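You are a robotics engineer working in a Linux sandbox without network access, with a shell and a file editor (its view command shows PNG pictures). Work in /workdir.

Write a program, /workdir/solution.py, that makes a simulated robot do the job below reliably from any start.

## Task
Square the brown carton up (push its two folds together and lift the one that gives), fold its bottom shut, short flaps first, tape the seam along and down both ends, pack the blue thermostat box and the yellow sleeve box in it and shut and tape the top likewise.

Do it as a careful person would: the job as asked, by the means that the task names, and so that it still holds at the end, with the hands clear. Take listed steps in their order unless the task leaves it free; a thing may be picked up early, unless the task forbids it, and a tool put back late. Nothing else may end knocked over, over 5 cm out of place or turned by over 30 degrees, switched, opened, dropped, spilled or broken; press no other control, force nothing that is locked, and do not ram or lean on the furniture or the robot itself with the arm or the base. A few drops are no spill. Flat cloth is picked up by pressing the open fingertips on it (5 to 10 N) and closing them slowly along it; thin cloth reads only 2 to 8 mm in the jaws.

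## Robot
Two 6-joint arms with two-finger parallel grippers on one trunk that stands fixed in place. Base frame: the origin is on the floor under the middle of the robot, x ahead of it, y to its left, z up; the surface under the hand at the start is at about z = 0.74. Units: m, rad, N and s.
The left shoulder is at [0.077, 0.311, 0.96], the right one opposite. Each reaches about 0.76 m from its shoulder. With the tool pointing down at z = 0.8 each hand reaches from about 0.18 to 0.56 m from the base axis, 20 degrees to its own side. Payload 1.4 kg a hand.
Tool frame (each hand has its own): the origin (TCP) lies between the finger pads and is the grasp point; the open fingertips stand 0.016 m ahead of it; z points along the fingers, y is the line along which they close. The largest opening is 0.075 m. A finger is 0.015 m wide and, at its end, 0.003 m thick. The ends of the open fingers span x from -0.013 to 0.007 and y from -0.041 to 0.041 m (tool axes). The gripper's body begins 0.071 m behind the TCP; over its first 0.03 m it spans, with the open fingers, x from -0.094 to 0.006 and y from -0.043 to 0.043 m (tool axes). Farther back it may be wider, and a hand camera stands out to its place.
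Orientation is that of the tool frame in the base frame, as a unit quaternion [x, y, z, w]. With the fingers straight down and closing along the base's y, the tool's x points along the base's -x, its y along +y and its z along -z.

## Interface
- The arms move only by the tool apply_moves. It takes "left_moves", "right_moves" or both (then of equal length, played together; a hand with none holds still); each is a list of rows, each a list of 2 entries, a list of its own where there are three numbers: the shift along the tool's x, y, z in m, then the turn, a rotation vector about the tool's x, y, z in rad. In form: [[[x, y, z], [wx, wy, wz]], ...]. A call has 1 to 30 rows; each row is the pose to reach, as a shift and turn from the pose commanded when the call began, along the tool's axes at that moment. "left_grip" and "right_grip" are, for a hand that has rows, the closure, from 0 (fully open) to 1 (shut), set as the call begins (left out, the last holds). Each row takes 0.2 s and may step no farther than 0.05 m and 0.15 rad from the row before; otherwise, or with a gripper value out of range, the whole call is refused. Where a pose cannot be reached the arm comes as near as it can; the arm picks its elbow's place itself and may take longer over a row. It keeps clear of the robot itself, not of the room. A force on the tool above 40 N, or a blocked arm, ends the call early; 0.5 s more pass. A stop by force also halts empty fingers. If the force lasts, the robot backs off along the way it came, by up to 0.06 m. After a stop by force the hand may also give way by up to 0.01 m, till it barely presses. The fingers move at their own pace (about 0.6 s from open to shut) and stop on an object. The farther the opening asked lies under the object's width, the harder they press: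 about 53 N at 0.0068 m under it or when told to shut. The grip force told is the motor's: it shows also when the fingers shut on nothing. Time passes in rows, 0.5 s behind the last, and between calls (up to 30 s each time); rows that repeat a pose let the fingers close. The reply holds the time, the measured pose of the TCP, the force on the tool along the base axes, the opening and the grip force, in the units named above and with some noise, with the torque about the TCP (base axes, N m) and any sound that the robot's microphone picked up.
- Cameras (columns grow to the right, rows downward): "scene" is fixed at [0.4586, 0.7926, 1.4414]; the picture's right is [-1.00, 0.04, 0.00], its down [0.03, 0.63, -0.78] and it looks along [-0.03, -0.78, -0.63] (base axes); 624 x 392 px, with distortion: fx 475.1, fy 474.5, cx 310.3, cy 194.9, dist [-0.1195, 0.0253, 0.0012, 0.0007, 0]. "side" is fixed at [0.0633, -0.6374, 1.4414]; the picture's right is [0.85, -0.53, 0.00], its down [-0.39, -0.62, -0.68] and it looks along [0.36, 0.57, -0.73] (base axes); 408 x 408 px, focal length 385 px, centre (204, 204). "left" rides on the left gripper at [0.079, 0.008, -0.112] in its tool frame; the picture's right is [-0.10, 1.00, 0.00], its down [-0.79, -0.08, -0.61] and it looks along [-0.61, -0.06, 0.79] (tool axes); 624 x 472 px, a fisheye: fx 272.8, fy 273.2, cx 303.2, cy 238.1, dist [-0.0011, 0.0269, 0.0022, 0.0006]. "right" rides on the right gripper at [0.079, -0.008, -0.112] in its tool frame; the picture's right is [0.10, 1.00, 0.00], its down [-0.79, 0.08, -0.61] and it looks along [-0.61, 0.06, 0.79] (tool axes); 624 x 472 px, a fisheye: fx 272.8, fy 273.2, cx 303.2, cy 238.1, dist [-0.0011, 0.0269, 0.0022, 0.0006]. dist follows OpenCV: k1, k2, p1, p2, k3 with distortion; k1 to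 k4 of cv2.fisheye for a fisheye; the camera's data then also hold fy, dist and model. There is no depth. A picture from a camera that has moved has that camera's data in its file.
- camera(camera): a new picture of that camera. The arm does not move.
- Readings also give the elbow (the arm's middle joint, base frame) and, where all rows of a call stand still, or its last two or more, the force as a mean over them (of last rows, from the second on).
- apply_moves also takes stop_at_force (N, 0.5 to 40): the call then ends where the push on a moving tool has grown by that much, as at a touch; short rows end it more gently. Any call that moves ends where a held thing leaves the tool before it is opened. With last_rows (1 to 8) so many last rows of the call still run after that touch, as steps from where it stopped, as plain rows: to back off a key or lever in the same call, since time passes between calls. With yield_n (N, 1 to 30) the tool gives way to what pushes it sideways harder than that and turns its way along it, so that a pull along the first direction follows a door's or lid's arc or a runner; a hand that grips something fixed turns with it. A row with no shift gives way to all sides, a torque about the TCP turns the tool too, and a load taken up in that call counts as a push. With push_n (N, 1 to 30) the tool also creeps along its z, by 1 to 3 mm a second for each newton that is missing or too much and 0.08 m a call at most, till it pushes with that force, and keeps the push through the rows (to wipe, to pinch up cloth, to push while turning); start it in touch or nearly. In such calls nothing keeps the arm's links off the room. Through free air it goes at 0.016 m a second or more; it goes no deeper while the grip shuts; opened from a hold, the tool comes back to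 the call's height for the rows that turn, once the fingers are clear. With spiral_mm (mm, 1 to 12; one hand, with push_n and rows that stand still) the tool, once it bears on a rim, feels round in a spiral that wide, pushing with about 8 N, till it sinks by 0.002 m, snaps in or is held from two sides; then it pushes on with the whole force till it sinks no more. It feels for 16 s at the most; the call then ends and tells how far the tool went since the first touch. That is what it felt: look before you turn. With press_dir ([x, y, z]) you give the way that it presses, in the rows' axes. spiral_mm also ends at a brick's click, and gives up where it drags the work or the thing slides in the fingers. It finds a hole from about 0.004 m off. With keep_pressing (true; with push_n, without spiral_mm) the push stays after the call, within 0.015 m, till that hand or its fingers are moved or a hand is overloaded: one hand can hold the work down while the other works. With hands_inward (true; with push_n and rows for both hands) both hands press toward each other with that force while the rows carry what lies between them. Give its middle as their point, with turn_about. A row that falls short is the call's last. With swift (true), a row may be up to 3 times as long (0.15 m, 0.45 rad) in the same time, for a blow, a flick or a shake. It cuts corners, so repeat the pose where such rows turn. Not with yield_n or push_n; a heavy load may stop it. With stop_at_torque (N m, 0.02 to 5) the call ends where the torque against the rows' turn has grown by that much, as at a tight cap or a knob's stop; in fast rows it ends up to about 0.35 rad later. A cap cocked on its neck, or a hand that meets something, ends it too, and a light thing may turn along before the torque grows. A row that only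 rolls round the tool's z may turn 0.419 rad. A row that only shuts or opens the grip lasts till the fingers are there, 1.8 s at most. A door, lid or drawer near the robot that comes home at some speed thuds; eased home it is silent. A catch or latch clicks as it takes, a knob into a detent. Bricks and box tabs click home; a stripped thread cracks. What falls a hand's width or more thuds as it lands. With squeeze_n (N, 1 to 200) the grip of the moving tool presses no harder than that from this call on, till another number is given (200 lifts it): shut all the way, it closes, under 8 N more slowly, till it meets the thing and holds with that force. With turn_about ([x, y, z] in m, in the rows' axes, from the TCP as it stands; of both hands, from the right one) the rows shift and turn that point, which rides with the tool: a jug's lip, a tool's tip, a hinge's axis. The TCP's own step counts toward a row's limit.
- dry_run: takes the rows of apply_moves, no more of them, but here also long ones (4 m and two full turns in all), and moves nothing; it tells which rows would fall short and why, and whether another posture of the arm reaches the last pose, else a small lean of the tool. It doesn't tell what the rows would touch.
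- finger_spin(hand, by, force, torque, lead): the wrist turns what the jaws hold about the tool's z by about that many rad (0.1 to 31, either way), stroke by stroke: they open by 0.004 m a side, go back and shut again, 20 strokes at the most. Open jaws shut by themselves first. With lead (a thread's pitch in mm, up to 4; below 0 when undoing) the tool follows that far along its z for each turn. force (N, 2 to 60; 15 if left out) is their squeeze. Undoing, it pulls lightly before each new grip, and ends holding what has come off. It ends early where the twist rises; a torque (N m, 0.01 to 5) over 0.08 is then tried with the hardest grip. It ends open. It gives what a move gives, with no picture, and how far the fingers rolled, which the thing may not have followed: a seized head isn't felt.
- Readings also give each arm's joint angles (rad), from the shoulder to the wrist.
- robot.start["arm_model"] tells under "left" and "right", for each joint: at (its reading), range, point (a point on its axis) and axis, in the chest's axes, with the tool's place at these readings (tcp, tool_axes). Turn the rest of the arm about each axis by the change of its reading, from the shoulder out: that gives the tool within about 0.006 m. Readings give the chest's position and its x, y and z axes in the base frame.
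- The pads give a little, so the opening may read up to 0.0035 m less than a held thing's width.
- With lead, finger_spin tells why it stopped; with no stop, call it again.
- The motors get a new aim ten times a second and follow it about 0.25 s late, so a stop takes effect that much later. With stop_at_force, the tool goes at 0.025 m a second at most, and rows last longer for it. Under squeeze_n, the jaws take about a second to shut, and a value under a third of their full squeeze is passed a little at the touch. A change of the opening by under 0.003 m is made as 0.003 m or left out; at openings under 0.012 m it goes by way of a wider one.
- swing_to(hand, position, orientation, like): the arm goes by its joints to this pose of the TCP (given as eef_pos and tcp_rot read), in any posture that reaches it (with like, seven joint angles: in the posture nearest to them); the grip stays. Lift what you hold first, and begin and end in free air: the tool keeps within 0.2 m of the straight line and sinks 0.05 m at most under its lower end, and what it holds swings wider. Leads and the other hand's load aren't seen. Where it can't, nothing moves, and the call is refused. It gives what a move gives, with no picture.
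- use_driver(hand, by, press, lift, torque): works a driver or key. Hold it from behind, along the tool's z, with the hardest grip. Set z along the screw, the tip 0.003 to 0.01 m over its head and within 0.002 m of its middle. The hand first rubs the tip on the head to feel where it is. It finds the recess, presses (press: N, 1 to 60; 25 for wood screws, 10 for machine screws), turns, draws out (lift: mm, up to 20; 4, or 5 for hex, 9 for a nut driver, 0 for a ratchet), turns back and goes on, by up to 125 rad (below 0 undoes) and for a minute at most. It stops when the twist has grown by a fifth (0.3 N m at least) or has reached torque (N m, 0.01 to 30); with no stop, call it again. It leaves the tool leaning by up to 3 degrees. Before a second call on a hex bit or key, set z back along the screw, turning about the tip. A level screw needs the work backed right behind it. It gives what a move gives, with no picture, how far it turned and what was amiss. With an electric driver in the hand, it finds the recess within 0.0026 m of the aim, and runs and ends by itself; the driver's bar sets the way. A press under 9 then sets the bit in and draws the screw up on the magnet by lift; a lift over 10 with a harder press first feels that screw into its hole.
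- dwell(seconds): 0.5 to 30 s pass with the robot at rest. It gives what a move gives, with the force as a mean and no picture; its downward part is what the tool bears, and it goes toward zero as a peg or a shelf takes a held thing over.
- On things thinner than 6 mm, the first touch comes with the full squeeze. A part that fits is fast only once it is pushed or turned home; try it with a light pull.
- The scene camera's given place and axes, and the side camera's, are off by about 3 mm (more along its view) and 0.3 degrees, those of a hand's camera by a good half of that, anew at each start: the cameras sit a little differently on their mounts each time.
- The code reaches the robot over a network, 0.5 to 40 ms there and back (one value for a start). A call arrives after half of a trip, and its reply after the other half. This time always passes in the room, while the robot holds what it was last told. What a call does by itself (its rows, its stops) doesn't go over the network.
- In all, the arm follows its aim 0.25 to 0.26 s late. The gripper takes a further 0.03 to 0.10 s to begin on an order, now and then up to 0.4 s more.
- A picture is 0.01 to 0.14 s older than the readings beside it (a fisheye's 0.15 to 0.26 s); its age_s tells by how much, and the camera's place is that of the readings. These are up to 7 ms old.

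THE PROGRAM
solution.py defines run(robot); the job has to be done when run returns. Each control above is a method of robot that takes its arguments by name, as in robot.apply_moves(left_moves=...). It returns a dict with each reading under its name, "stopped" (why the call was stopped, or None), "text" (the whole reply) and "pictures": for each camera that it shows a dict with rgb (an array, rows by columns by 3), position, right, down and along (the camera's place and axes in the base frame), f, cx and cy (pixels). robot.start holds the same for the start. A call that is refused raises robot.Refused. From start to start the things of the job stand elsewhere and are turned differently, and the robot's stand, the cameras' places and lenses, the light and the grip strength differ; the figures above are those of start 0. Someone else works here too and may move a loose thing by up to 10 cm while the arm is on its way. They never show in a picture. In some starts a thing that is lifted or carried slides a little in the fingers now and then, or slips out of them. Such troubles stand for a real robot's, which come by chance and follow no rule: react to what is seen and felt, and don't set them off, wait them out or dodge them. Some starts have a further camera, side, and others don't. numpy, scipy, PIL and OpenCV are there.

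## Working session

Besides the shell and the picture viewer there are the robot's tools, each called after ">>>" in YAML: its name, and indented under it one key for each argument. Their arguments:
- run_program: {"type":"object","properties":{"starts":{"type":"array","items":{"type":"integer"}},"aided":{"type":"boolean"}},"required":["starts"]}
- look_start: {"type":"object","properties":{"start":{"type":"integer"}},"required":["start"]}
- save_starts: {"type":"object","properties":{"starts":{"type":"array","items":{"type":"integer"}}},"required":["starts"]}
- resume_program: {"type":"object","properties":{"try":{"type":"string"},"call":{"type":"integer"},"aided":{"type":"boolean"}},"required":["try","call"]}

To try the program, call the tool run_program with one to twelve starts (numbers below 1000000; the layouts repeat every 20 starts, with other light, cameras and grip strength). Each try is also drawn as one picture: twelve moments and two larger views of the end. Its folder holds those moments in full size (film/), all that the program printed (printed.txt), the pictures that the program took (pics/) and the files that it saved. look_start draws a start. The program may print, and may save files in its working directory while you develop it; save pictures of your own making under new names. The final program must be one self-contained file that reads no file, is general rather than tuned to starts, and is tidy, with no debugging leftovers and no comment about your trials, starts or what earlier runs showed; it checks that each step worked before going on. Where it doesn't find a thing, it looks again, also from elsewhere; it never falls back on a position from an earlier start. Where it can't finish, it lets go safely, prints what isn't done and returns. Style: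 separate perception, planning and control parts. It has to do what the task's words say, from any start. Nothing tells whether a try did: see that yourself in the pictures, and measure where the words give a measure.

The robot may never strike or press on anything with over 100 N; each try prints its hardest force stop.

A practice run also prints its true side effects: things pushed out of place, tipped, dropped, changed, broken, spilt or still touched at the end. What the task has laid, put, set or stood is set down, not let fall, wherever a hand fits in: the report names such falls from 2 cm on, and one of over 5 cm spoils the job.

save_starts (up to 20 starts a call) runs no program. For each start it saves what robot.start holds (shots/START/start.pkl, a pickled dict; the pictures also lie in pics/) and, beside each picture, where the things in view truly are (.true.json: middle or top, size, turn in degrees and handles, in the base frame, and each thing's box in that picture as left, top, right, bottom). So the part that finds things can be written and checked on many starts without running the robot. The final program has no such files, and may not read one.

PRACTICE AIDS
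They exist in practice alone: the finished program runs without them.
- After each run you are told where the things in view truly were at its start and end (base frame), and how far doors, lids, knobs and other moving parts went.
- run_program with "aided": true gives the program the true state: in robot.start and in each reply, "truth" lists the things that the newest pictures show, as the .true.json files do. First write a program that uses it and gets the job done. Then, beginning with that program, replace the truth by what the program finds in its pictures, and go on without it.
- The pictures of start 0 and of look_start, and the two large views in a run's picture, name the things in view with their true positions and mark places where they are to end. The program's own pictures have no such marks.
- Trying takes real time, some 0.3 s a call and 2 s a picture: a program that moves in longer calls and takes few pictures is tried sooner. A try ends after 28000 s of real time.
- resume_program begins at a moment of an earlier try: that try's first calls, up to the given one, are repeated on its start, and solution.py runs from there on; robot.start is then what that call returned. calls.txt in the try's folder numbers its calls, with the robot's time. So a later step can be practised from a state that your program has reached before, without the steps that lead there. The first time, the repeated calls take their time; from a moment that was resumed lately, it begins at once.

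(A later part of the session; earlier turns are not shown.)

View /workdir/v/b1.png

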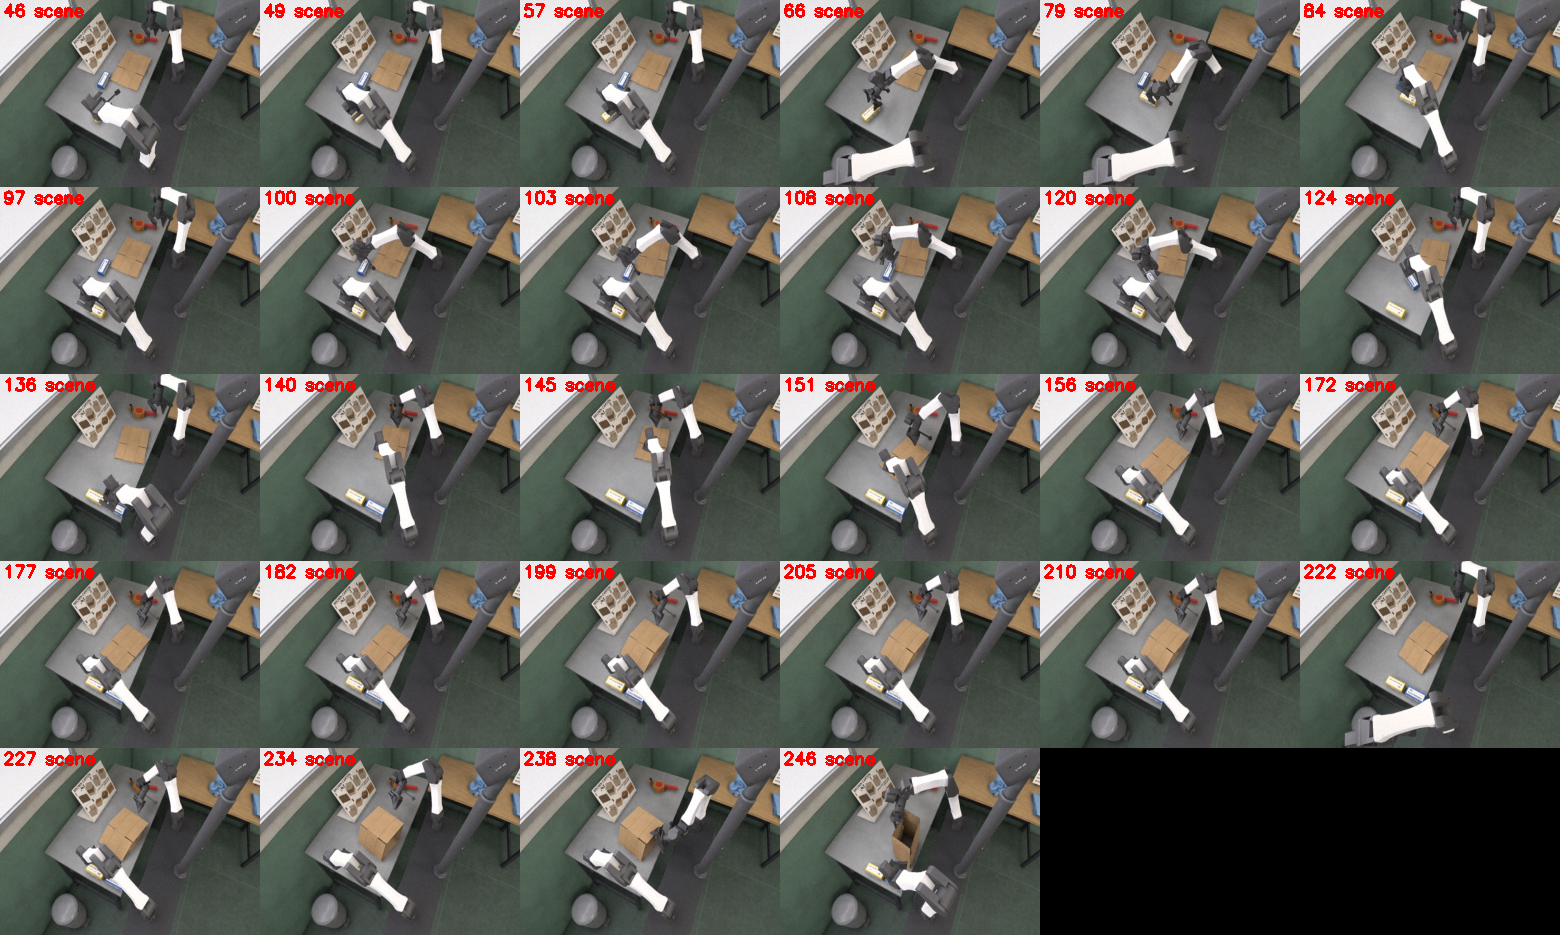

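View /workdir/v/b2.png

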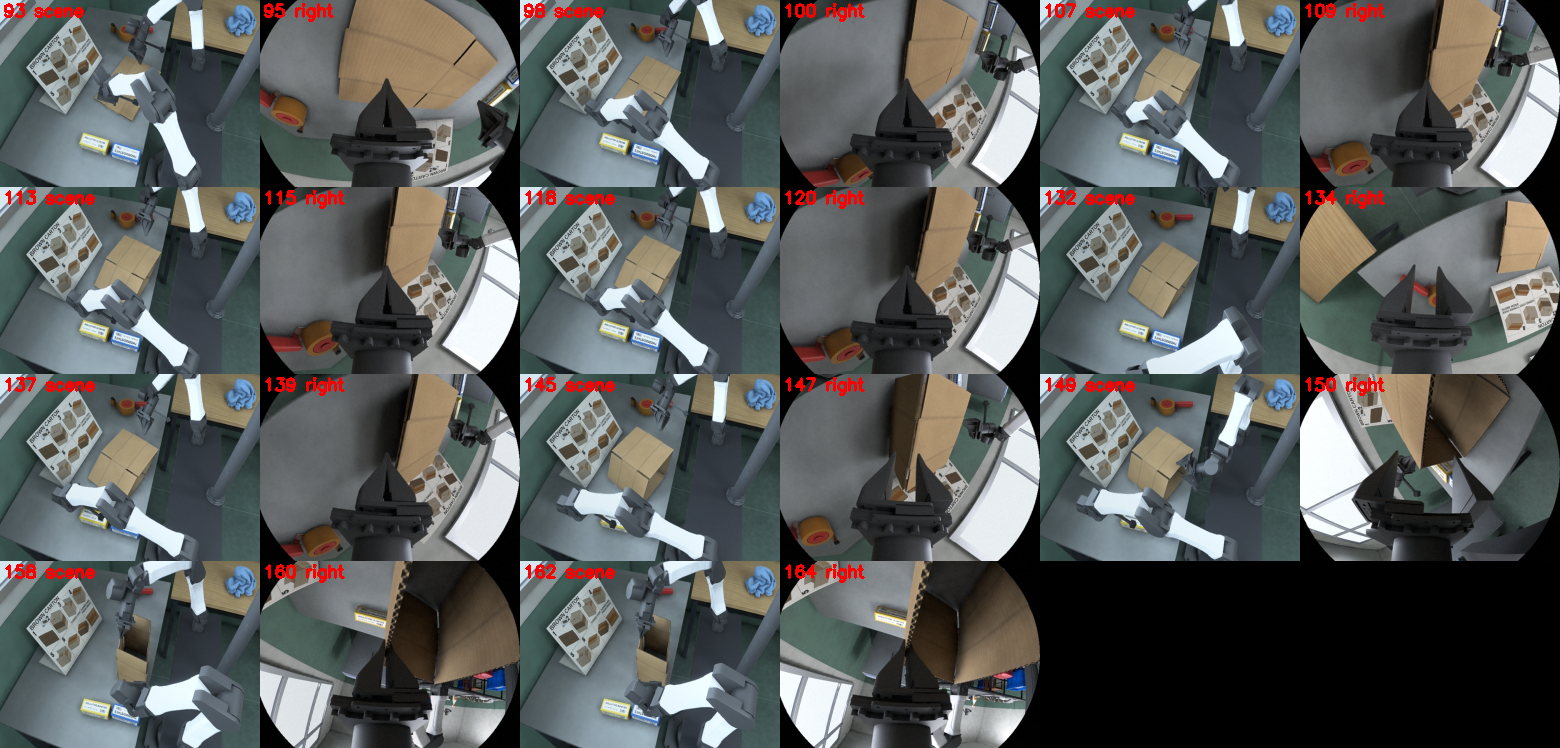

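View /workdir/v/b3.png

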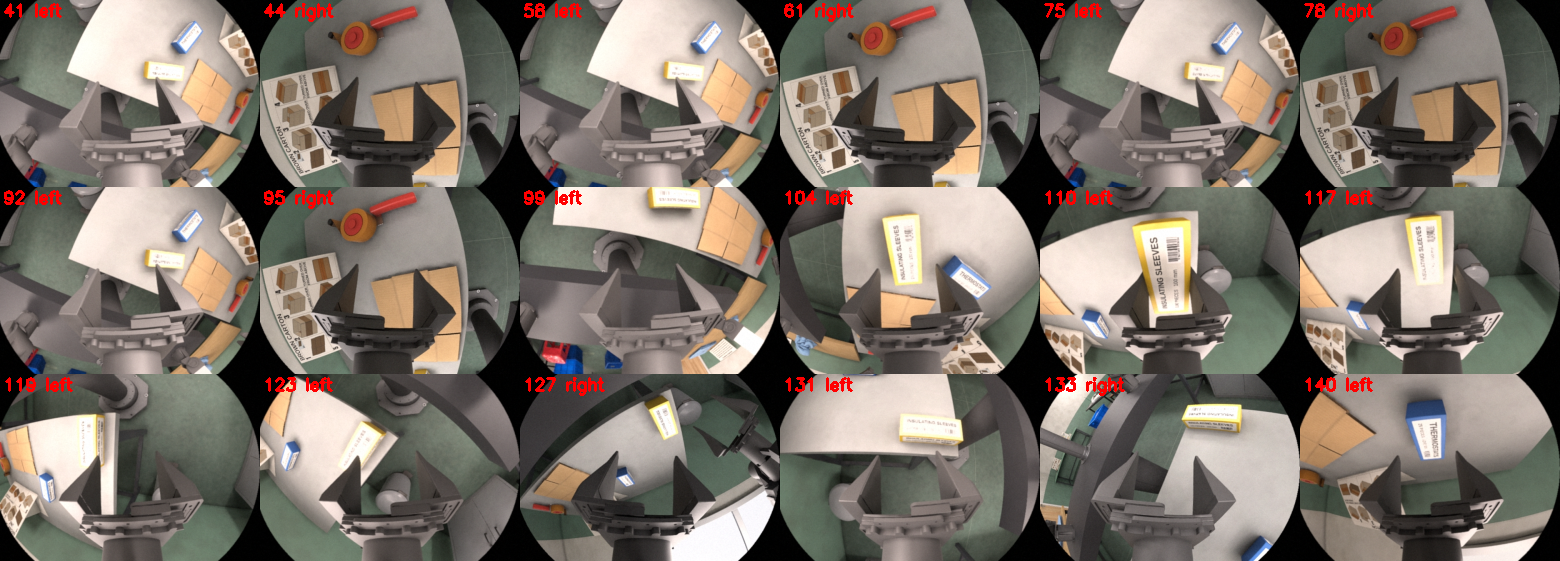

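```bash
cd /workdir && cat dev/build.sh; cat src/z_dev.py; cat src/c_see.py
```

```text
#!/bin/bash
# build.sh [last step or -] [step rundirs...]  -> development build (resumes at that step in whichever run matches)
cd /workdir; L=${1:--}; [ "$L" = - ] && L=None; S=$2; shift; shift
( cat src/[a-z]_*.py; echo "LAST=$L"; if [ -n "$S" ]; then echo "RESUME=('$*'.split(),$S)"; for d in $*; do echo $d $(grep "== step $S " runs/$d/log.txt) >&2; done; else echo "RESUME=None"; fi ) > solution.py


# ---- development harness
import pickle as _pk, time as _time, traceback as _tb, os as _os
np.set_printoptions(precision=3, suppress=True, linewidth=170, legacy='1.25')
_LOG = open('log.txt', 'w'); _JL = open('joints.txt', 'w'); _D = dict(k=0, truth={}, fresh=set(), t0=_time.time(), nfit=0, clock=0)
def log(*a): print(*[round(x, 3) if isinstance(x, float) else x for x in a], file=_LOG, flush=True)
class _Robot:
    def __init__(s, r): s._r = r; s.Refused = r.Refused; s.start = r.start; _note(r.start)
    def __getattr__(s, name):
        def call(**a):
            _D['k'] += 1; r = getattr(s._r, name)(**a)
            if name != 'camera': _D['fresh'] = set(); _D['clock'] = r.get('clock', 0)
            else: r['pictures'][a['camera']]['call'] = _D['k']
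            _note(r); return r
        return call
def _note(r):
    for t in r.get('truth') or []:
        n = t['name'].replace('brown carton ', ''); _D['truth'][n] = t; _D['fresh'].add(n)
def log_move(body, rows, r):
    o = f" [{_D['k']}] t={r.get('clock', 0):.0f}"
    for h in rows:
        a, m = body.aims[h], body.readings[h]
        if h + '_moment' in r and 'mock' not in _os.getcwd(): print(_D['k'], int(h == 'right'), int(bool(body.carried[h])), *IDEAL[h].joints(a), *body.q[h], *r[h + '_wrist_force'], *r[h + '_moment'], file=_JL, flush=True)
        o += f" {h[0]} {body.pose(h).p} e{np.round((m.p - a.p) * 1e3)} {a.apart(m)[1]:.1f}d F{np.round(r[h + '_wrist_force'])} w{body.opening[h]:.3f}"
    log(o)
    extra = [l for l in r['text'].split('\n') if l and not l.startswith(('clock', 'left_', 'right_', 'chest', 'left joints', 'right joints', 'stops so far'))]
    if extra: log('   TEXT', str(extra)[:200])
def _true(thing):
    T, F = _D['truth'], _D['fresh']
    if thing.name != 'carton':
        n = 'red tape gun' if thing.name == 'tape gun' else thing.name
        if n not in F: return ''
        t = T[n]; c = thing.base @ (Z * t['size'][2] / 2); o = f"err {np.round((c - t['centre']) * 1e3)} yaw {wrap(thing.base.yaw - t['yaw'], 180):.1f} tilt {t['tilt']}"
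        if 'handles' in t: o += f" handle {np.round((thing.base @ [-.0933, -.017, .029] - t['handles'][0]) * 1e3)}"
        return o
    W = {k: w.p for k, (_, w) in thing.walls().items()}; o = ''
    for n in ('brown carton', 'back wall', 'left wall', 'right wall'):
        if n in F:
            c = np.array(T[n]['centre']); k = min(W, key=lambda k: np.linalg.norm(W[k] - c)); o += f" {k[0]}{np.round((W[k] - c) * 1e3).astype(int)}"
    return o + ' | ' + ' '.join('%s=%.0f' % (''.join(w[0] for w in k.split()), T[k]['now']) for k in sorted(F) if 'now' in T[k] and (abs(T[k]['now']) > 4 and k not in ('back wall', 'right wall')))
def tell(tag='', cam='scene'):
    if 'mock' in _os.getcwd(): return
    _D['robot'].camera(camera=cam); T, F = _D['truth'], _D['fresh']; c = T.get('brown carton', {}) if 'brown carton' in F else {}
    log(f"T [{_D['k']}] {tag}", c.get('centre'), c.get('yaw'), c.get('tilt'), ' '.join('%s=%.0f' % (''.join(w[0] for w in k.split()), T[k]['now']) for k in sorted(F) if 'now' in T[k] and (abs(T[k]['now']) > 2.5 and k not in ('back wall',))))
def tell_gun(carton, stage):
    if 'mock' in _os.getcwd(): return
    tell(stage); T = _D['truth']; t = T['red tape gun']
    if 'red tape gun' not in _D['fresh']: return
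    c = np.array(t['centre']); d = c - t['handles'][0]; Q = Q0 = carton.rim.R @ rx(-stage[2]) @ NOSE_DOWN
    for _ in range(3): Q = from_rotvec(np.cross(unit(Q @ [.0933, .017, 0]), unit(d))) @ Q
    w = [np.array(T[k]['centre']) for k in ('left wall', 'right wall')]; m = carton.rim.inv() @ np.mean(w, axis=0)
    log('   roller', np.round((carton.rim.inv() @ (c + Q @ [.1415, -.05, 0])) * 1e3), 'tilt', np.round(carton.rim.R.T @ to_rotvec(Q @ Q0.T) / DEG, 1), 'carton', np.round((m + Z * HEIGHT / 2) * 1e3))
def log_fit(fit):
    t = fit.thing; _D['nfit'] += 1
    log(f"# [{_D['k']}] fit{_D['nfit']} {t.name[:6]} q={fit.quality:.2f}", ' '.join(f"{p.name[:2]}{m}/{s}" for p, m, s in zip(fit.pictures, fit.match, fit.seen)),
        ' '.join(f"{k}={getattr(t, k):.3f}" if k in 'xyz' else f"{k}={getattr(t, k):.0f}" for k in fit.names), f"sd{max(fit.errors.get('x', 0), fit.errors.get('y', 0)) * 1e3:.1f}", _true(t))
    pics = [dict(name=p.name, data={k: v for k, v in p.data.items() if k != 'rgb'}, camera=p.camera, doubt=p.doubt, spheres=p.spheres, screens=p.screens, usable=np.packbits(p.usable > .5)) for p in fit.pictures]
    _dump(dict(thing=t, guess=fit.guess, doubts=dict(zip(fit.names, fit.scale)), pics=pics, cameras=fit.cameras, truth={k: _D['truth'][k] for k in _D['fresh']}), 'fit%d.pkl' % _D['nfit'])
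class _P(_pk.Pickler):
    def persistent_id(s, o):
        if isinstance(o, _Robot): return 'robot'
        if isinstance(o, type) and globals().get(o.__name__) is o and o.__module__ == Pose.__module__: return o.__name__
        if o is IDEAL['left']: return 'left'
        if o is IDEAL['right']: return 'right'
class _U(_pk.Unpickler):
    def persistent_load(s, n): return _D.get('robot') if n == 'robot' else IDEAL[n] if n in IDEAL else globals()[n]
def _dump(o, f):
    with open(f, 'wb') as h: _P(h).dump(o)
STEPS = sum(JOB.values(), [])
def run(robot):
    robot = _D['robot'] = _Robot(robot); first = 0
    if RESUME:
        r = robot._r.dwell(seconds=0.5); q = np.delete(r['left_joint angles'] + r['right_joint angles'], [2, 9]); first = RESUME[1]
        cell, _D['k'], _D['truth'] = min((_U(open('/workdir/runs/%s/step%d.pkl' % (d, first), 'rb')).load() for d in RESUME[0]),
                                         key=lambda c: np.abs(np.r_[c[0].body.q['left'], c[0].body.q['right']] - q).sum()); _D['k'] += 1
        cell.__dict__ = {**Cell(_pk.load(open('/workdir/shots/0/start.pkl', 'rb')) and type('R', (), dict(start=_pk.load(open('/workdir/shots/0/start.pkl', 'rb'))))).__dict__, **cell.__dict__}
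    else: cell = Cell(robot)
    for i, step in enumerate(STEPS + [None]):
        if i < first: continue
        _dump((cell, _D['k'], _D['truth']), 'step%d.pkl' % i)
        log(f"== step {i} {getattr(step, '__name__', 'end')} at call {_D['k']} t={_D['clock']:.0f} real={_time.time() - _D['t0']:.0f}")
        if step is None or i == LAST: break
        try: do_step(cell, step) if 'do_step' in globals() else step(cell)
        except Exception as e:
            log('!!', repr(e), '' if isinstance(e, Trouble) else _tb.format_exc()); print('failed in', step.__name__, repr(e)[:100]); 'mock' in _os.getcwd() or give_up(cell); break
    if 'mock' not in _os.getcwd():
        for c in ('scene', 'left', 'right'): robot.camera(camera=c)


# ---------------------------------------------------------------------------------------------
# Perception
# ---------------------------------------------------------------------------------------------

def ramp(value, low, high):
    return np.clip((value - low) / (high - low), 0, 1)


def smooth(image, sigma):
    return cv2.GaussianBlur(image, (0, 0), sigma)


def lookup(image, uv):
    """An image's values at pixel positions (..., 2), interpolated; 0 outside of it."""
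    flat = np.asarray(uv, np.float32).reshape(-1, 2)
    count = len(flat)
    flat = np.pad(flat, ((0, -count % 256 + 256), (0, 0))).reshape(-1, 256, 2)
    values = cv2.remap(image, flat, None, cv2.INTER_LINEAR)
    return values.ravel()[:count].reshape(np.shape(uv)[:-1])


def cast(origin, rays, blocks):
    """How far each ray runs to the first block; infinity where it meets none."""
    reach = np.full(rays.shape[:-1], np.inf)
    for block in blocks:
        local = rays @ block.pose.R + 1e-12
        middle = ((block.pose.p - origin) @ block.pose.R) / local
        half = block.half / np.abs(local)
        enter, leave = (middle - half).max(axis=-1), (middle + half).min(axis=-1)
        reach = np.where((enter < leave) & (enter > 0), np.minimum(reach, enter), reach)
    return reach


FINGER_HULL = np.array([
    (x, y, z) for x, thickness, z in ((0.007, 0.003, 0.016), (-0.01, 0.003, 0.016),
                                      (0.007, 0.02, -0.03), (0.007, 0.032, -0.06),
                                      (0.007, 0.032, -0.075), (-0.094, 0.032, -0.055))
    for y in (0, thickness)])
HOUSING_HULL = np.array([(x, y, z) for x in (0.012, -0.094) for y in (-0.05, 0.05)
                         for z in (-0.066, -0.11, -0.2)])


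class Picture:
    """A picture with its lens, the camera's pose and how well that is known (m, degrees).

    'spheres' (centres, radii) and 'screens' (blocks) are what may stand in the way of the view.
    """

    def __init__(self, name, data, camera, doubt, spheres):
        self.name, self.camera, self.doubt = name, camera, doubt
        self.spheres, self.screens = spheres, []
        self.data = data #dev
        self.fisheye = data.get("model") == "fisheye"
        self.focal = np.array([data["f"], data.get("fy") or data["f"]], float)
        self.middle = np.array([data["cx"], data["cy"]], float)
        self.dist = np.zeros(5) if data.get("dist") is None else np.array(data["dist"], float)
        self.rgb = smooth(np.asarray(data["rgb"], np.float32), 0.6)
        rows, columns = np.indices(self.rgb.shape[:2])
        self.usable = np.ones(rows.shape, np.float32)
        if self.fisheye:
            self.usable[np.hypot(columns - self.middle[0], rows - self.middle[1]) > 305] = 0
        self.maps = {}
        self._balance()

    def _balance(self):
        """Colour as warmth (red over blue) and greenness, both nought for the picture's greys."""
        r, g, b = np.log(np.moveaxis(self.rgb, -1, 0) + 4)
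        warm, green = r - b, g - (r + b) / 2
        self.light = self.rgb.max(axis=-1)
        grey = (np.abs(warm) < 0.25) & (np.abs(green) < 0.06) & (np.abs(self.light - 140) < 100)
        if grey.sum() > 2000:
            warm, green = warm - np.median(warm[grey]), green - np.median(green[grey])
        self.warm, self.green = warm, green

    def hide(self, points, border=5):
        """Marks the outline round these points as not to be used."""
        outline = cv2.convexHull(self.project(points).round().astype(np.int32))
        cv2.fillConvexPoly(self.usable, outline, 0)
        cv2.polylines(self.usable, [outline], True, 0, 2 * border)

    def hide_gripper(self, tool, opening):
        self.hide(tool @ HOUSING_HULL)
        for side in (1, -1):
            self.hide(tool @ ((FINGER_HULL + Y * opening / 2) * [1, side, 1]))

    def project(self, points, camera=None):
        camera = camera or self.camera
        x, y, z = np.moveaxis((points - camera.p) @ camera.R, -1, 0)
        k = self.dist
        if self.fisheye:
            radius = np.hypot(x, y) + 1e-12
            angle = np.minimum(np.arctan2(radius, z), 1.6)
            scale = angle * np.polyval([*k[3::-1], 1], angle ** 2) / radius
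            return self.middle + self.focal * np.stack([x * scale, y * scale], axis=-1)
        x, y = x / np.maximum(z, 1e-3), y / np.maximum(z, 1e-3)
        return self.middle + self.focal * self._distort(np.stack([x, y], axis=-1))

    def _distort(self, xy):
        k, (x, y) = self.dist, np.moveaxis(xy, -1, 0)
        r2 = np.minimum(x * x + y * y, 1.2)
        gain = 1 + r2 * (k[0] + r2 * (k[1] + r2 * k[4]))
        return np.stack([x * gain + 2 * k[2] * x * y + k[3] * (r2 + 2 * x * x),
                         y * gain + k[2] * (r2 + 2 * y * y) + 2 * k[3] * x * y], axis=-1)

    def rays(self, uv, camera=None):
        seen = (np.asarray(uv, float) - self.middle) / self.focal
        if self.fisheye:
            angle = radius = np.linalg.norm(seen, axis=-1, keepdims=True) + 1e-12
            for _ in range(6):
                angle = radius / np.polyval([*self.dist[3::-1], 1], angle ** 2)
            local = np.concatenate([seen / radius * np.sin(angle), np.cos(angle)], axis=-1)
        else:
            xy = seen
            for _ in range(8):
                xy = xy + seen - self._distort(xy)
            local = unit(np.concatenate([xy, np.ones_like(xy[..., :1])], axis=-1))
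        return local @ (camera or self.camera).R.T

    def clear_view(self, points, camera=None):
        """Whether these points are in the picture with nothing before them."""
        camera = camera or self.camera
        distance = np.linalg.norm(points - camera.p, axis=-1)
        rays = unit(points - camera.p)
        clear = lookup(self.usable, self.project(points, camera)) > 0.99
        clear &= cast(camera.p, rays, [SHELF, MAST] + self.screens) > distance
        centres, radii = self.spheres[0] - camera.p, self.spheres[1] + 0.008
        along = rays @ centres.T
        hit = ((centres ** 2).sum(axis=-1) - along ** 2 < radii ** 2) & (along > 0)
        return clear & ~(hit & (along < distance[..., None] + radii)).any(axis=-1)

    def on_level(self, uv, height):
        """Where the rays through these pixels meet a level plane, 2 m away at the most."""
        rays = self.rays(uv)
        drop = np.maximum(self.camera.p[2] - height, 0.05)
        reach = np.minimum(drop / np.maximum(-rays[..., 2], 1e-3), 2)
        return self.camera.p + rays * reach[..., None]

    def evidence(self, colour):
        """For each pixel 1 if it has the colour, -1 if not, 0 if it shows something known."""
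        rows, columns = np.indices(self.usable.shape)[:, 2::4, 2::4]
        clear = self.clear_view(self.on_level(np.stack([columns, rows], axis=-1), TABLE))
        return (2 * self.map(colour) - 1) * cv2.resize(np.float32(clear), self.usable.shape[::-1])

    def map(self, colour):
        """For each pixel, how much it looks like this colour, from 0 to 1."""
        if colour not in self.maps:
            self.maps[colour] = COLOURS[colour](self).astype(np.float32)
        return self.maps[colour]


def camera_pose(data):
    return Pose(data["position"], frame(data["along"], data["right"]))


class Eyes:
    """Takes pictures and knows where their cameras are."""

    def __init__(self, robot, body):
        self.robot, self.body = robot, body
        pictures = robot.start["pictures"]
        self.mounts = {hand: body.readings[hand].inv() @ camera_pose(pictures[hand])
                       for hand in HANDS}
        self.fixed = [name for name in pictures if name not in HANDS]

    def take(self, *names):
        return [self.develop(name, self.robot.camera(camera=name)["pictures"][name])
                for name in names]

    def develop(self, name, data):
        body = self.body
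        spheres = [np.concatenate(part)
                   for part in zip(*[body.spheres(hand) for hand in HANDS if hand != name])]
        if name not in HANDS:
            return Picture(name, data, camera_pose(data), (0.003, 0.3), spheres)
        arm, mount = body.arms[name], self.mounts[name]
        q = IDEAL[name].joints(camera_pose(data) @ mount.inv())
        bent = arm.give * arm.torques(q, body.loads[name])
        doubt = (0.005, 3.0) if arm is IDEAL[name] else (0.004, 0.8) if bent.any() else (0.002, 0.4)
        picture = Picture(name, data, arm.camera(q - bent, mount), doubt, spheres)
        picture.hide_gripper(arm.tool(q - bent), body.opening[name])
        picture.joints, picture.mount = q, mount
        return picture


def card_colour(p):
    return ramp(p.warm, 0.17, 0.37) * ramp(np.abs(p.green - 0.045), 0.2, 0.12)


def red_colour(p):
    return ramp(-p.green, 0.1, 0.26) * ramp(p.warm, 0.15, 0.3)


def filled(colour):
    """A colour map with the white labels inside its patches filled in."""
    mask = cv2.dilate((colour > 0.5).astype(np.uint8), np.ones((3, 3)))
    hulls = np.zeros_like(mask)
    for contour in cv2.findContours(mask, cv2.RETR_EXTERNAL, cv2.CHAIN_APPROX_SIMPLE)[0]:
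        cv2.fillConvexPoly(hulls, cv2.convexHull(contour), 1)
    return np.maximum(colour, cv2.erode(hulls, np.ones((3, 3))))


def blue_colour(p):
    return filled(ramp(-p.warm, 0.18, 0.45) * ramp(np.abs(p.green), 0.25, 0.15) * (p.light > 30))


def yellow_colour(p):
    return filled(ramp(p.warm, 0.18, 0.45) * ramp(p.green / np.maximum(p.warm, 0.3), 0.2, 0.27))


COLOURS = {"card": card_colour, "red": red_colour, "blue": blue_colour, "yellow": yellow_colour}
EDGE_SPACING = 7.0


def outline(picture, camera, blocks):
    """Samples of the blocks' common outline: block numbers, points in the blocks' own frames,
    and the directions, square to the line of sight, that lead out of the outline."""
    numbers, spots, outward = [], [], []
    for number, block in enumerate(blocks):
        eye = block.pose.inv() @ camera.p
        for axis in range(3):
            i, j = (axis + 1) % 3, (axis + 2) % 3
            for a, b in ((1, 1), (1, -1), (-1, 1), (-1, -1)):
                if (a * eye[i] > block.half[i]) == (b * eye[j] > block.half[j]):
                    continue
                middle, along = np.zeros(3), np.eye(3)[axis]
                middle[[i, j]] = a * block.half[i], b * block.half[j]
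                ends = unit([middle - eye + along * block.half[axis] * s for s in (1, -1)])
                count = int(np.linalg.norm(ends[0] - ends[1]) * picture.focal[0] / EDGE_SPACING)
                normal = unit(np.cross(along, middle - eye))
                normal = block.pose.R @ normal * np.sign(normal @ middle)
                for share in (np.arange(count) + 0.5) / max(count, 1):
                    numbers.append(number)
                    spots.append(middle + along * block.half[axis] * (2 * share - 1))
                    outward.append(normal)
    numbers, spots = np.array(numbers, int), np.reshape(spots, (-1, 3))
    outward = np.reshape(outward, (-1, 3))
    points = place_spots(blocks, numbers, spots)
    keep = picture.clear_view(points, camera)
    for pixels in (0.2, 3.0):
        beside = unit(points - camera.p) + outward * pixels / picture.focal[0]
        keep &= np.isinf(cast(camera.p, beside, blocks))
    return numbers[keep], spots[keep], outward[keep]


def place_spots(blocks, numbers, spots):
    origins = np.array([block.pose.p for block in blocks])[numbers]
    rotations = np.array([block.pose.R for block in blocks])[numbers]
    return origins + np.einsum("nij,nj->ni", rotations, spots)


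def find_edges(picture, camera, colour, points, outward, reach):
    """Looks along the outward directions for where the colour ends. Returns the normals, in the
    camera's frame, of the planes of sight through the edges, and which of them were found."""
    depth = 4
    steps = np.arange(-reach - depth, reach + depth + 1) / picture.focal[0]
    sight = unit(points - camera.p)
    uv = picture.project(camera.p + sight[:, None] + outward[:, None] * steps[:, None], camera)
    profile, usable = lookup(picture.map(colour), uv), lookup(picture.usable, uv) > 0.99
    windows = np.lib.stride_tricks.sliding_window_view(profile, 2 * depth + 1, axis=1)
    whole = np.lib.stride_tricks.sliding_window_view(usable, 2 * depth + 1, axis=1).all(axis=-1)
    drop = (windows[..., :depth].mean(axis=-1) - windows[..., depth + 1:].mean(axis=-1)) * whole
    offsets = np.arange(-reach, reach + 1)
    best = np.argmax(drop - 0.25 * np.abs(offsets) / reach, axis=1)
    rows = np.arange(len(best))
    window = windows[rows, best]
    inner, outer = window[:, :2].mean(axis=1), window[:, -2:].mean(axis=1)
    share = np.clip((window - outer[:, None]) / np.maximum(inner - outer, 0.2)[:, None], 0, 1)
    angle = (offsets[best] + share.sum(axis=1) - depth - 0.5) / picture.focal[0]
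    return unit(outward - sight * angle[:, None]) @ camera.R, drop[rows, best] > 0.5


class Fit:
    """Fits a thing's outline to pictures. 'doubts' names the measures that may change, and by how
    much; each camera may shift within its own doubt.

    Afterward: thing, cameras, errors (of the measures), for each picture the edge samples that are
    'seen' and that 'match' an edge of the thing's colour, and the 'quality', their ratio over all.
    """

    EDGE_NOISE = 2.5
    further_doubts = ()

    def __init__(self, thing, doubts, pictures, reaches=(16, 10, 6, 4)):
        self.guess, self.names, self.pictures = thing, list(doubts), pictures
        self.scale = np.concatenate([list(doubts.values()), self.further_doubts]
                                    + [np.repeat(p.doubt, 3) for p in pictures])
        state = np.zeros(len(self.scale))
        for reach in reaches:
            edges = self._measure(state, reach)
            state = self._solve(state, edges, reach)
        self.thing, self.cameras = self._thing(state), self._cameras(state)
        errors = np.sqrt(np.diag(np.linalg.inv(self.information))) * self.scale
        self.errors = dict(zip(self.names, errors))
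        misses = self._misses(self.thing.blocks(), self.cameras, edges)
        self.match = np.array([(np.abs(miss) < 2.5).sum() for miss in misses])
        self.quality = self.match.sum() / max(self.seen.sum(), 1)

    def _thing(self, state):
        return self.guess.but(**{name: getattr(self.guess, name) + change
                                 for name, change in zip(self.names, state * self.scale)})

    def _mounted_cameras(self, further):
        return [picture.camera for picture in self.pictures]

    def _cameras(self, state):
        further, shifts = np.split((state * self.scale)[len(self.names):],
                                   [len(self.further_doubts)])
        return [nudged(camera, shift)
                for camera, shift in zip(self._mounted_cameras(further), shifts.reshape(-1, 6))]

    def _measure(self, state, reach):
        blocks, edges, seen = self._thing(state).blocks(), [], []
        for picture, camera in zip(self.pictures, self._cameras(state)):
            numbers, spots, outward = outline(picture, camera, blocks)
            points = place_spots(blocks, numbers, spots)
            planes, found = find_edges(picture, camera, self.guess.colour, points, outward, reach)
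            edges.append((numbers[found], spots[found], planes[found]))
            seen.append(len(found))
        self.seen = np.array(seen)
        return edges

    def _misses(self, blocks, cameras, edges):
        """For each picture, how many pixels each sample lies off its edge."""
        misses = []
        for picture, camera, (numbers, spots, planes) in zip(self.pictures, cameras, edges):
            sights = unit(place_spots(blocks, numbers, spots) - camera.p) @ camera.R
            misses.append((sights * planes).sum(axis=1) * picture.focal[0])
        return misses

    def _solve(self, state, edges, reach):
        blocks, cameras = self._thing(state).blocks(), self._cameras(state)
        misses, slopes = np.concatenate(self._misses(blocks, cameras, edges)), []
        for k, varied in enumerate(state + np.eye(len(state)) * 0.01):
            scene = (self._thing(varied).blocks(), cameras) if k < len(self.names) else (
                blocks, self._cameras(varied))
            slopes.append((np.concatenate(self._misses(*scene, edges)) - misses) / 0.01)
        slopes, change = np.array(slopes), np.zeros(len(state))
        for width in np.geomspace(2 * reach, max(reach / 3, 1.5), 8):
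            weights = 1 / (1 + ((misses + change @ slopes) / width) ** 2) ** 2
            weighted = slopes * weights / self.EDGE_NOISE ** 2
            self.information = weighted @ slopes.T + np.eye(len(state))
            change = -np.linalg.solve(self.information, weighted @ misses + state)
        return state + change


class Calibration(Fit):
    """A fit that also finds one arm's errors, from its camera's pictures in several postures.
    Afterward 'arm' is the arm as it truly stands."""

    further_doubts = ARM_DOUBTS

    def __init__(self, hand, thing, doubts, pictures):
        self.hand = hand
        super().__init__(thing, doubts, pictures, (44, 30, 18, 10, 6, 4))

    def _mounted_cameras(self, further):
        self.arm = Arm(self.hand, further)
        return [self.arm.camera(p.joints, p.mount) if p.name == self.hand else p.camera
                for p in self.pictures]


def search(thing, pictures, distance=np.inf, turn=180.0):
    """Finds where on the table, within a distance and a turn of its present place, the thing best
    covers pixels of its colour. Returns it and the share of its probes that agree, per picture."""
    points, signs = thing.probes()
    maps = [picture.evidence(thing.colour) for picture in pictures]
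    rng = np.random.default_rng(0)

    def offsets(yaws):
        return points @ np.swapaxes(rz(yaws), -1, -2) + Z * (TABLE + thing.z)

    def allowed(places):
        x, y, yaw = places.T
        return places[(np.hypot(x - thing.x, y - thing.y) <= distance) & (np.abs(x - 0.52) < 0.36)
                      & (np.abs(y + 0.2) < 0.62) & (np.abs(wrap(yaw - thing.yaw)) <= turn)]

    def agreement(places):
        world = offsets(places[:, 2]) + (places * [1, 1, 0])[:, None]
        return np.array([(lookup(evidence, picture.project(world)) * signs).mean(axis=1)
                         for picture, evidence in zip(pictures, maps)])

    places = [np.array([[thing.x, thing.y, thing.yaw]])]
    for picture, evidence in zip(pictures, maps):
        pixels = np.argwhere(evidence > 0.3)[:, ::-1]
        if len(pixels):
            yaws = thing.yaw + rng.uniform(-turn, turn, 8000)
            picks = rng.choice(np.flatnonzero(signs > 0), len(yaws))
            probes = offsets(yaws)[np.arange(len(yaws)), picks]
            spots = picture.on_level(rng.choice(pixels, len(yaws)), probes[:, 2]) - probes
            places.append(allowed(np.column_stack([spots[:, :2], yaws]))[:700])
    places = np.vstack(places)
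    for spread in (1, 0.6, 0.3, 0.15):
        best = places[np.argsort(-agreement(places).sum(axis=0))[:int(60 * spread)]]
        scatter = rng.normal(size=(500, 3)) * spread * [0.015, 0.015, 8]
        places = np.vstack([best, allowed(rng.choice(best, 500) + scatter)])
    scores = agreement(places)
    best = np.argmax(scores.sum(axis=0))
    return thing.but(**dict(zip(("x", "y", "yaw"), places[best]))), scores[:, best]


def tape_contrast(carton, pictures, tail):
    """How much more orange than the card beside it the tape's track looks, at stations along the
    seam and so far down both ends. It is minus infinity where no picture shows a station."""
    ends = [((0, side * (LENGTH / 2 + CARD), -depth), side * Y)
            for side, depth in product((-1, 1), np.linspace(0.012, tail, 3))]
    seam = [((0, y, CARD / 2), Z) for y in np.linspace(-0.095, 0.095, 11)]
    stations, normals = np.swapaxes(ends + seam, 0, 1)
    rim, best = carton.rim, -np.inf
    for picture, side in product(pictures, (1, -1)):
        tape, card = (rim @ (stations + side * across * X) for across in (0.01, 0.045))
        facing = (unit(picture.camera.p - tape) @ rim.R * normals).sum(axis=1) > 0.4
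        seen = facing & picture.clear_view(tape) & picture.clear_view(card)
        warmth = lookup(smooth(picture.warm, 1.2), picture.project(np.array([tape, card])))
        best = np.maximum(best, np.where(seen, warmth[0] - warmth[1], -np.inf))
    return best
```

```bash
cd /workdir && cat src/h_carton.py; dev/build.sh 6
```

```text
# ---------------------------------------------------------------------------------------------
# Steps: squaring the carton up, moving it and turning it over
# ---------------------------------------------------------------------------------------------

def slide_into_place(cell):
    """Drags the flat carton, with a fingertip of each hand, to where it can be worked on."""
    body, goal = cell.body, flat_place(cell)
    for allowed in (0.02, 0.025, 0.035):
        if cell.things["carton"].moved_from(goal) < allowed:
            return
        _, ways = cell.approach("carton", plan_sliding, goal)
        cell.expect(goal)
        body.move(step=0.012, rest=2, **{hand: way[:3] for hand, way in ways.items()})
        body.move(step=0.012, rest=2, **{hand: way[3:-2] for hand, way in ways.items()})
        body.move(rest=3, **{hand: way[-2:] for hand, way in ways.items()})
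        cell.look("carton")
    if cell.things["carton"].moved_from(goal) > 0.04:
        raise Trouble("the flat carton does not slide")


def feel_for_table(cell):
    """Sets the fingertips on the table beside the folds. Returns the carton and its folds."""
    body, (carton, folds) = cell.body, cell.approach("carton", plan_opening)
    beside = folds.chord(carton.wall) * Y + [0, -0.018, 0.0042]
    touches = {"left": folds.left(out=0.018, down=2), "right": folds.edge("right", beside, -2 * Z)}
    body.move(step=0.012, rest=3, **{hand: [p, p.raised(-0.005)] for hand, p in touches.items()})
    folds.lag = {hand: body.pose(hand).p[2] - pose.p[2] for hand, pose in touches.items()}
    log('lag', folds.lag) #dev
    if max(folds.lag.values()) > 0.005:
        body.move(rest=2, **{hand: [pose.raised(0.06)] for hand, pose in touches.items()})
        for name in [*BOXES, "tape gun"]:
            cell.look(name)
        raise Trouble("something lies in the way beside the carton")
    return carton, folds


def close_in_on_folds(cell, folds, wall):
    """The right fingertip tries over again until it bears at just the height of its fold. A hand
    that presses on the table reads 3 mm lower than it is."""
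    body, height, lack = cell.body, folds.right(wall).p[2] + 0.003, 0.0015
    body.move(step=0.005, left=[folds.left(0, 0.01, 1)])
    for _ in range(4):
        folds.lag["right"] += np.clip(lack, -0.0025, 0.0025)
        body.move(step=0.005, rest=2, left=[folds.left(0, 0.002, 2)],
                  right=[folds.right(wall, out=0.018), folds.right(wall, out=0.008)])
        body.move(step=0.005, rest=2, **folds.squeezing([wall], 6))
        lack = height - body.pose("right").p[2]
        log('@@ lack', lack * 1e3) #dev
        if abs(lack) < 0.0012:
            return


def open_carton(cell):
    """Pushes the flat carton's two folds together and lifts the right one as it gives."""
    flat, folds = feel_for_table(cell)
    body, wall, rest = cell.body, 40, flat.wall
    cell.expect(flat, flat.sheared(25.0, "near"))
    close_in_on_folds(cell, folds, flat.wall)
    with suppress(Stopped):
        body.move(step=0.008, rest=2, **folds.squeezing(np.linspace(flat.wall, wall, 6), 8))
        for push in (11, 14, 17, 20, 24):
            if folds.outside(wall, body.pose("right")) > 0.008:
                body.move(step=0.004, rest=3, **folds.squeezing([wall], push))
    tell('half'); log(folds.outside(wall, body.pose("right"))) #dev
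    opened = cell.measure([flat.sheared(wall, "near")], cell.eyes.take("scene", *HANDS), 0.01, 5)
    if opened and opened.wall > 25:
        body.move(step=0.015, **folds.squeezing(np.linspace(wall, 85, 6), 3))
        wall, rest = 85, 36.0
    body.move(step=0.02, **folds.squeezing(np.linspace(wall, rest - 2, 6), 1))
    body.move(rest=2, left=[folds.left(out=0.025).raised(0.02)],
              right=[folds.right(rest, out=0.03), folds.right(rest, out=0.04).raised(0.02)])
    cell.expect(flat.sheared(max(rest, 10.0), "near"))
    cell.look("carton")


def crease_walls(cell):
    """Takes the raised fold on until the walls are bent well past square, since they spring back.
    The left fingertip keeps the carton from sliding until the wall leans over it."""
    body, (carton, folds) = cell.body, cell.approach("carton", plan_creasing_walls)
    cell.expect(carton.sheared(64.0, "near"))
    body.grip(["right"], AJAR, rows=2)
    body.move(step=0.01, left=[folds.left(out=0.008), folds.left(down=3)],
              right=[folds.astride(carton.wall, out=0.014).raised(0.009)]
              + [folds.astride(wall, 2) for wall in np.linspace(carton.wall, 110, 8)])
    tell('110') #dev
    body.move(step=0.008, rest=4, right=[folds.astride(wall, 3) for wall in (117, 124, 131)],
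              left=[folds.left(out=out).raised(0.4 * out) for out in (0, 0.015, 0.06)])
    tell('far') #dev
    body.move(step=0.02, rest=2, left=[folds.left(out=0.1).raised(0.08)],
              right=[folds.astride(wall) for wall in np.linspace(132, 58, 8)]
              + [folds.astride(58).backed(0.06)])
    cell.look("carton")


def make_room_for_folds(cell):
    clear_the_table(cell)
    if cell.things["carton"].moved_from(flat_place(cell)) > 0.04:
        slide_into_place(cell)
    if not out_of_the_way(cell.things["tape gun"].base):
        lay_gun_ready(cell)


def square_up(cell):
    """Walls that spring back far have not been bent enough to stay square."""
    for wanted in (60, 58, 55, 52):
        if cell.things["carton"].wall < 5:
            make_room_for_folds(cell)
        if cell.things["carton"].wall < 15:
            open_carton(cell)
        if cell.things["carton"].wall >= 15:
            crease_walls(cell)
        if cell.things["carton"].wall > wanted:
            return
    raise Trouble("the carton has not opened")


def pinch_card(cell, hand):
    """Shuts a hand on a flap. Returns whether it has it."""
    cell.engaged.add(hand)
    cell.body.grip([hand], 1, rows=6)
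    return 0.0012 < cell.body.opening[hand] < 0.012


def release_card(cell, hand):
    """Opens a hand on a flap and draws it off along its fingers."""
    body = cell.body
    pose = body.pose(hand)
    body.move(grip=AJAR, rest=3, **{hand: [pose]})
    body.move(step=0.012, rest=2, **{hand: [pose.backed(0.06)]})
    cell.engaged.discard(hand)


def stand_up(cell):
    """Takes the lying carton by its upper flap and stands it on its far end. The hand holds on."""
    body = cell.body
    _, (goal, way) = cell.approach("carton", plan_standing_up, grip=0)
    body.move(step=0.01, right=way[:3])
    if not pinch_card(cell, "right"):
        raise Trouble("the upper flap is not between the fingers")
    cell.expect(goal)
    body.move(step=0.012, turn=2.5, right=way[3:], rest=3)
    body.relax("right")
    tell('stood') #dev


def draw_into_place(cell):
    """Takes the standing carton by its far flap and slides it into its place. The hand holds on."""
    _, (goal, way) = cell.approach("carton", plan_drawing_in, grip=0)
    cell.body.move(step=0.01, right=way[:2])
    if not pinch_card(cell, "right"):
        raise Trouble("the far flap is not between the fingers")
    cell.expect(goal)
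    cell.body.move(step=0.01, turn=2.5, rest=3, right=way[2:])


def true_up(cell):
    """While the right hand holds the far flap, the left fingertip pushes the near wall along until
    the carton stays square."""
    body, (carton, style) = cell.body, cell.approach("carton", plan_truing, eyes=HANDS)
    for goal in (96.0, 100.0, 108.0, 116.0):
        if carton.wall > 95:
            back = carton.base.R[:, 1] * WIDTH * cos(carton.wall)
            cell.expect(carton.sheared(90.0, "near"))
            body.move(step=0.006, rest=2, right=[body.pose("right").shifted(back)])
        elif carton.wall < 86:
            cell.expect(carton.sheared(90.0, "far"))
            body.move(step=0.01, rest=3, left=truing_way(carton, goal, style))
            tell(f'pushed {goal:.0f}') #dev
            way_back = truing_way(carton.sheared(75, "far"), goal, style)[::-1]
            body.move(step=0.012, rest=2, left=way_back)
        else:
            break
        carton = cell.look("carton")
    release_card(cell, "right")
    tell('free') #dev
    if abs(carton.wall - 90) > 8:
        raise Trouble("the carton does not stay square")


def stand_bottom_up(cell):
    (stand_up if cell.things["carton"].lying else draw_into_place)(cell)
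    true_up(cell)


def squeeze_along(cell, plan, goal, *arguments, others=()):
    """Takes the carton between two fingertips to a goal. Returns what it has become, which may
    also be one of the others."""
    body, (_, ways) = cell.body, cell.approach("carton", plan, goal, *arguments)
    cell.expect(goal, *others)
    body.move(step=0.006, rest=2, **{hand: way[:3] for hand, way in ways.items()})
    body.move(step=0.01, turn=3, rest=2, **{hand: way[3:-2] for hand, way in ways.items()})
    tell('rolled') #dev
    body.move(step=0.008, rest=2, **{hand: way[-2:] for hand, way in ways.items()})
    return cell.look("carton")


def shift(cell, **place):
    """Slides the upright carton to a place, unless it is about there."""
    goal = drawn_back(cell, cell.things["carton"].but(**place))
    if goal.moved_from(cell.things["carton"]) > 0.025:
        squeeze_along(cell, plan_shifting, goal)


def bring_to_hand(cell):
    """Sees to it that the carton stands square, and where its flaps can be folded."""
    carton, place = cell.things["carton"], STANDING_PLACES[0]
    if carton.upright:
        shift(cell, **PACKING_PLACE)
    elif carton.near > BENT:
        shift(cell, x=place.x, y=place.y, yaw=place.yaw)
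    elif abs(carton.wall - 90) > 8 or carton.moved_from(place) > 0.045:
        cell.rest("left")
        stand_bottom_up(cell)


def turn_over(cell):
    """Rolls the carton from its top flaps onto its side, and from there onto its taped bottom."""
    carton = cell.things["carton"]
    lying = drawn_back(cell, Carton(lying=True, under=90.0, x=0.43, y=-0.05))
    upright = drawn_back(cell, Carton(under=90.0, x=0.42, y=-0.05))
    goal = drawn_back(cell, upright.but(**PACKING_PLACE))
    if carton.under < 45:
        carton = squeeze_along(cell, plan_rolling, lying, lying, [-0.04, 0, -0.009],
                               [0.04, 0, 0.009], others=[upright])
    if carton.lying:
        carton = squeeze_along(cell, plan_rolling, goal, upright, [0, 0, 0.033], [0, 0, 0.033])
    if not carton.upright:
        raise Trouble("the carton has not rolled over")
```

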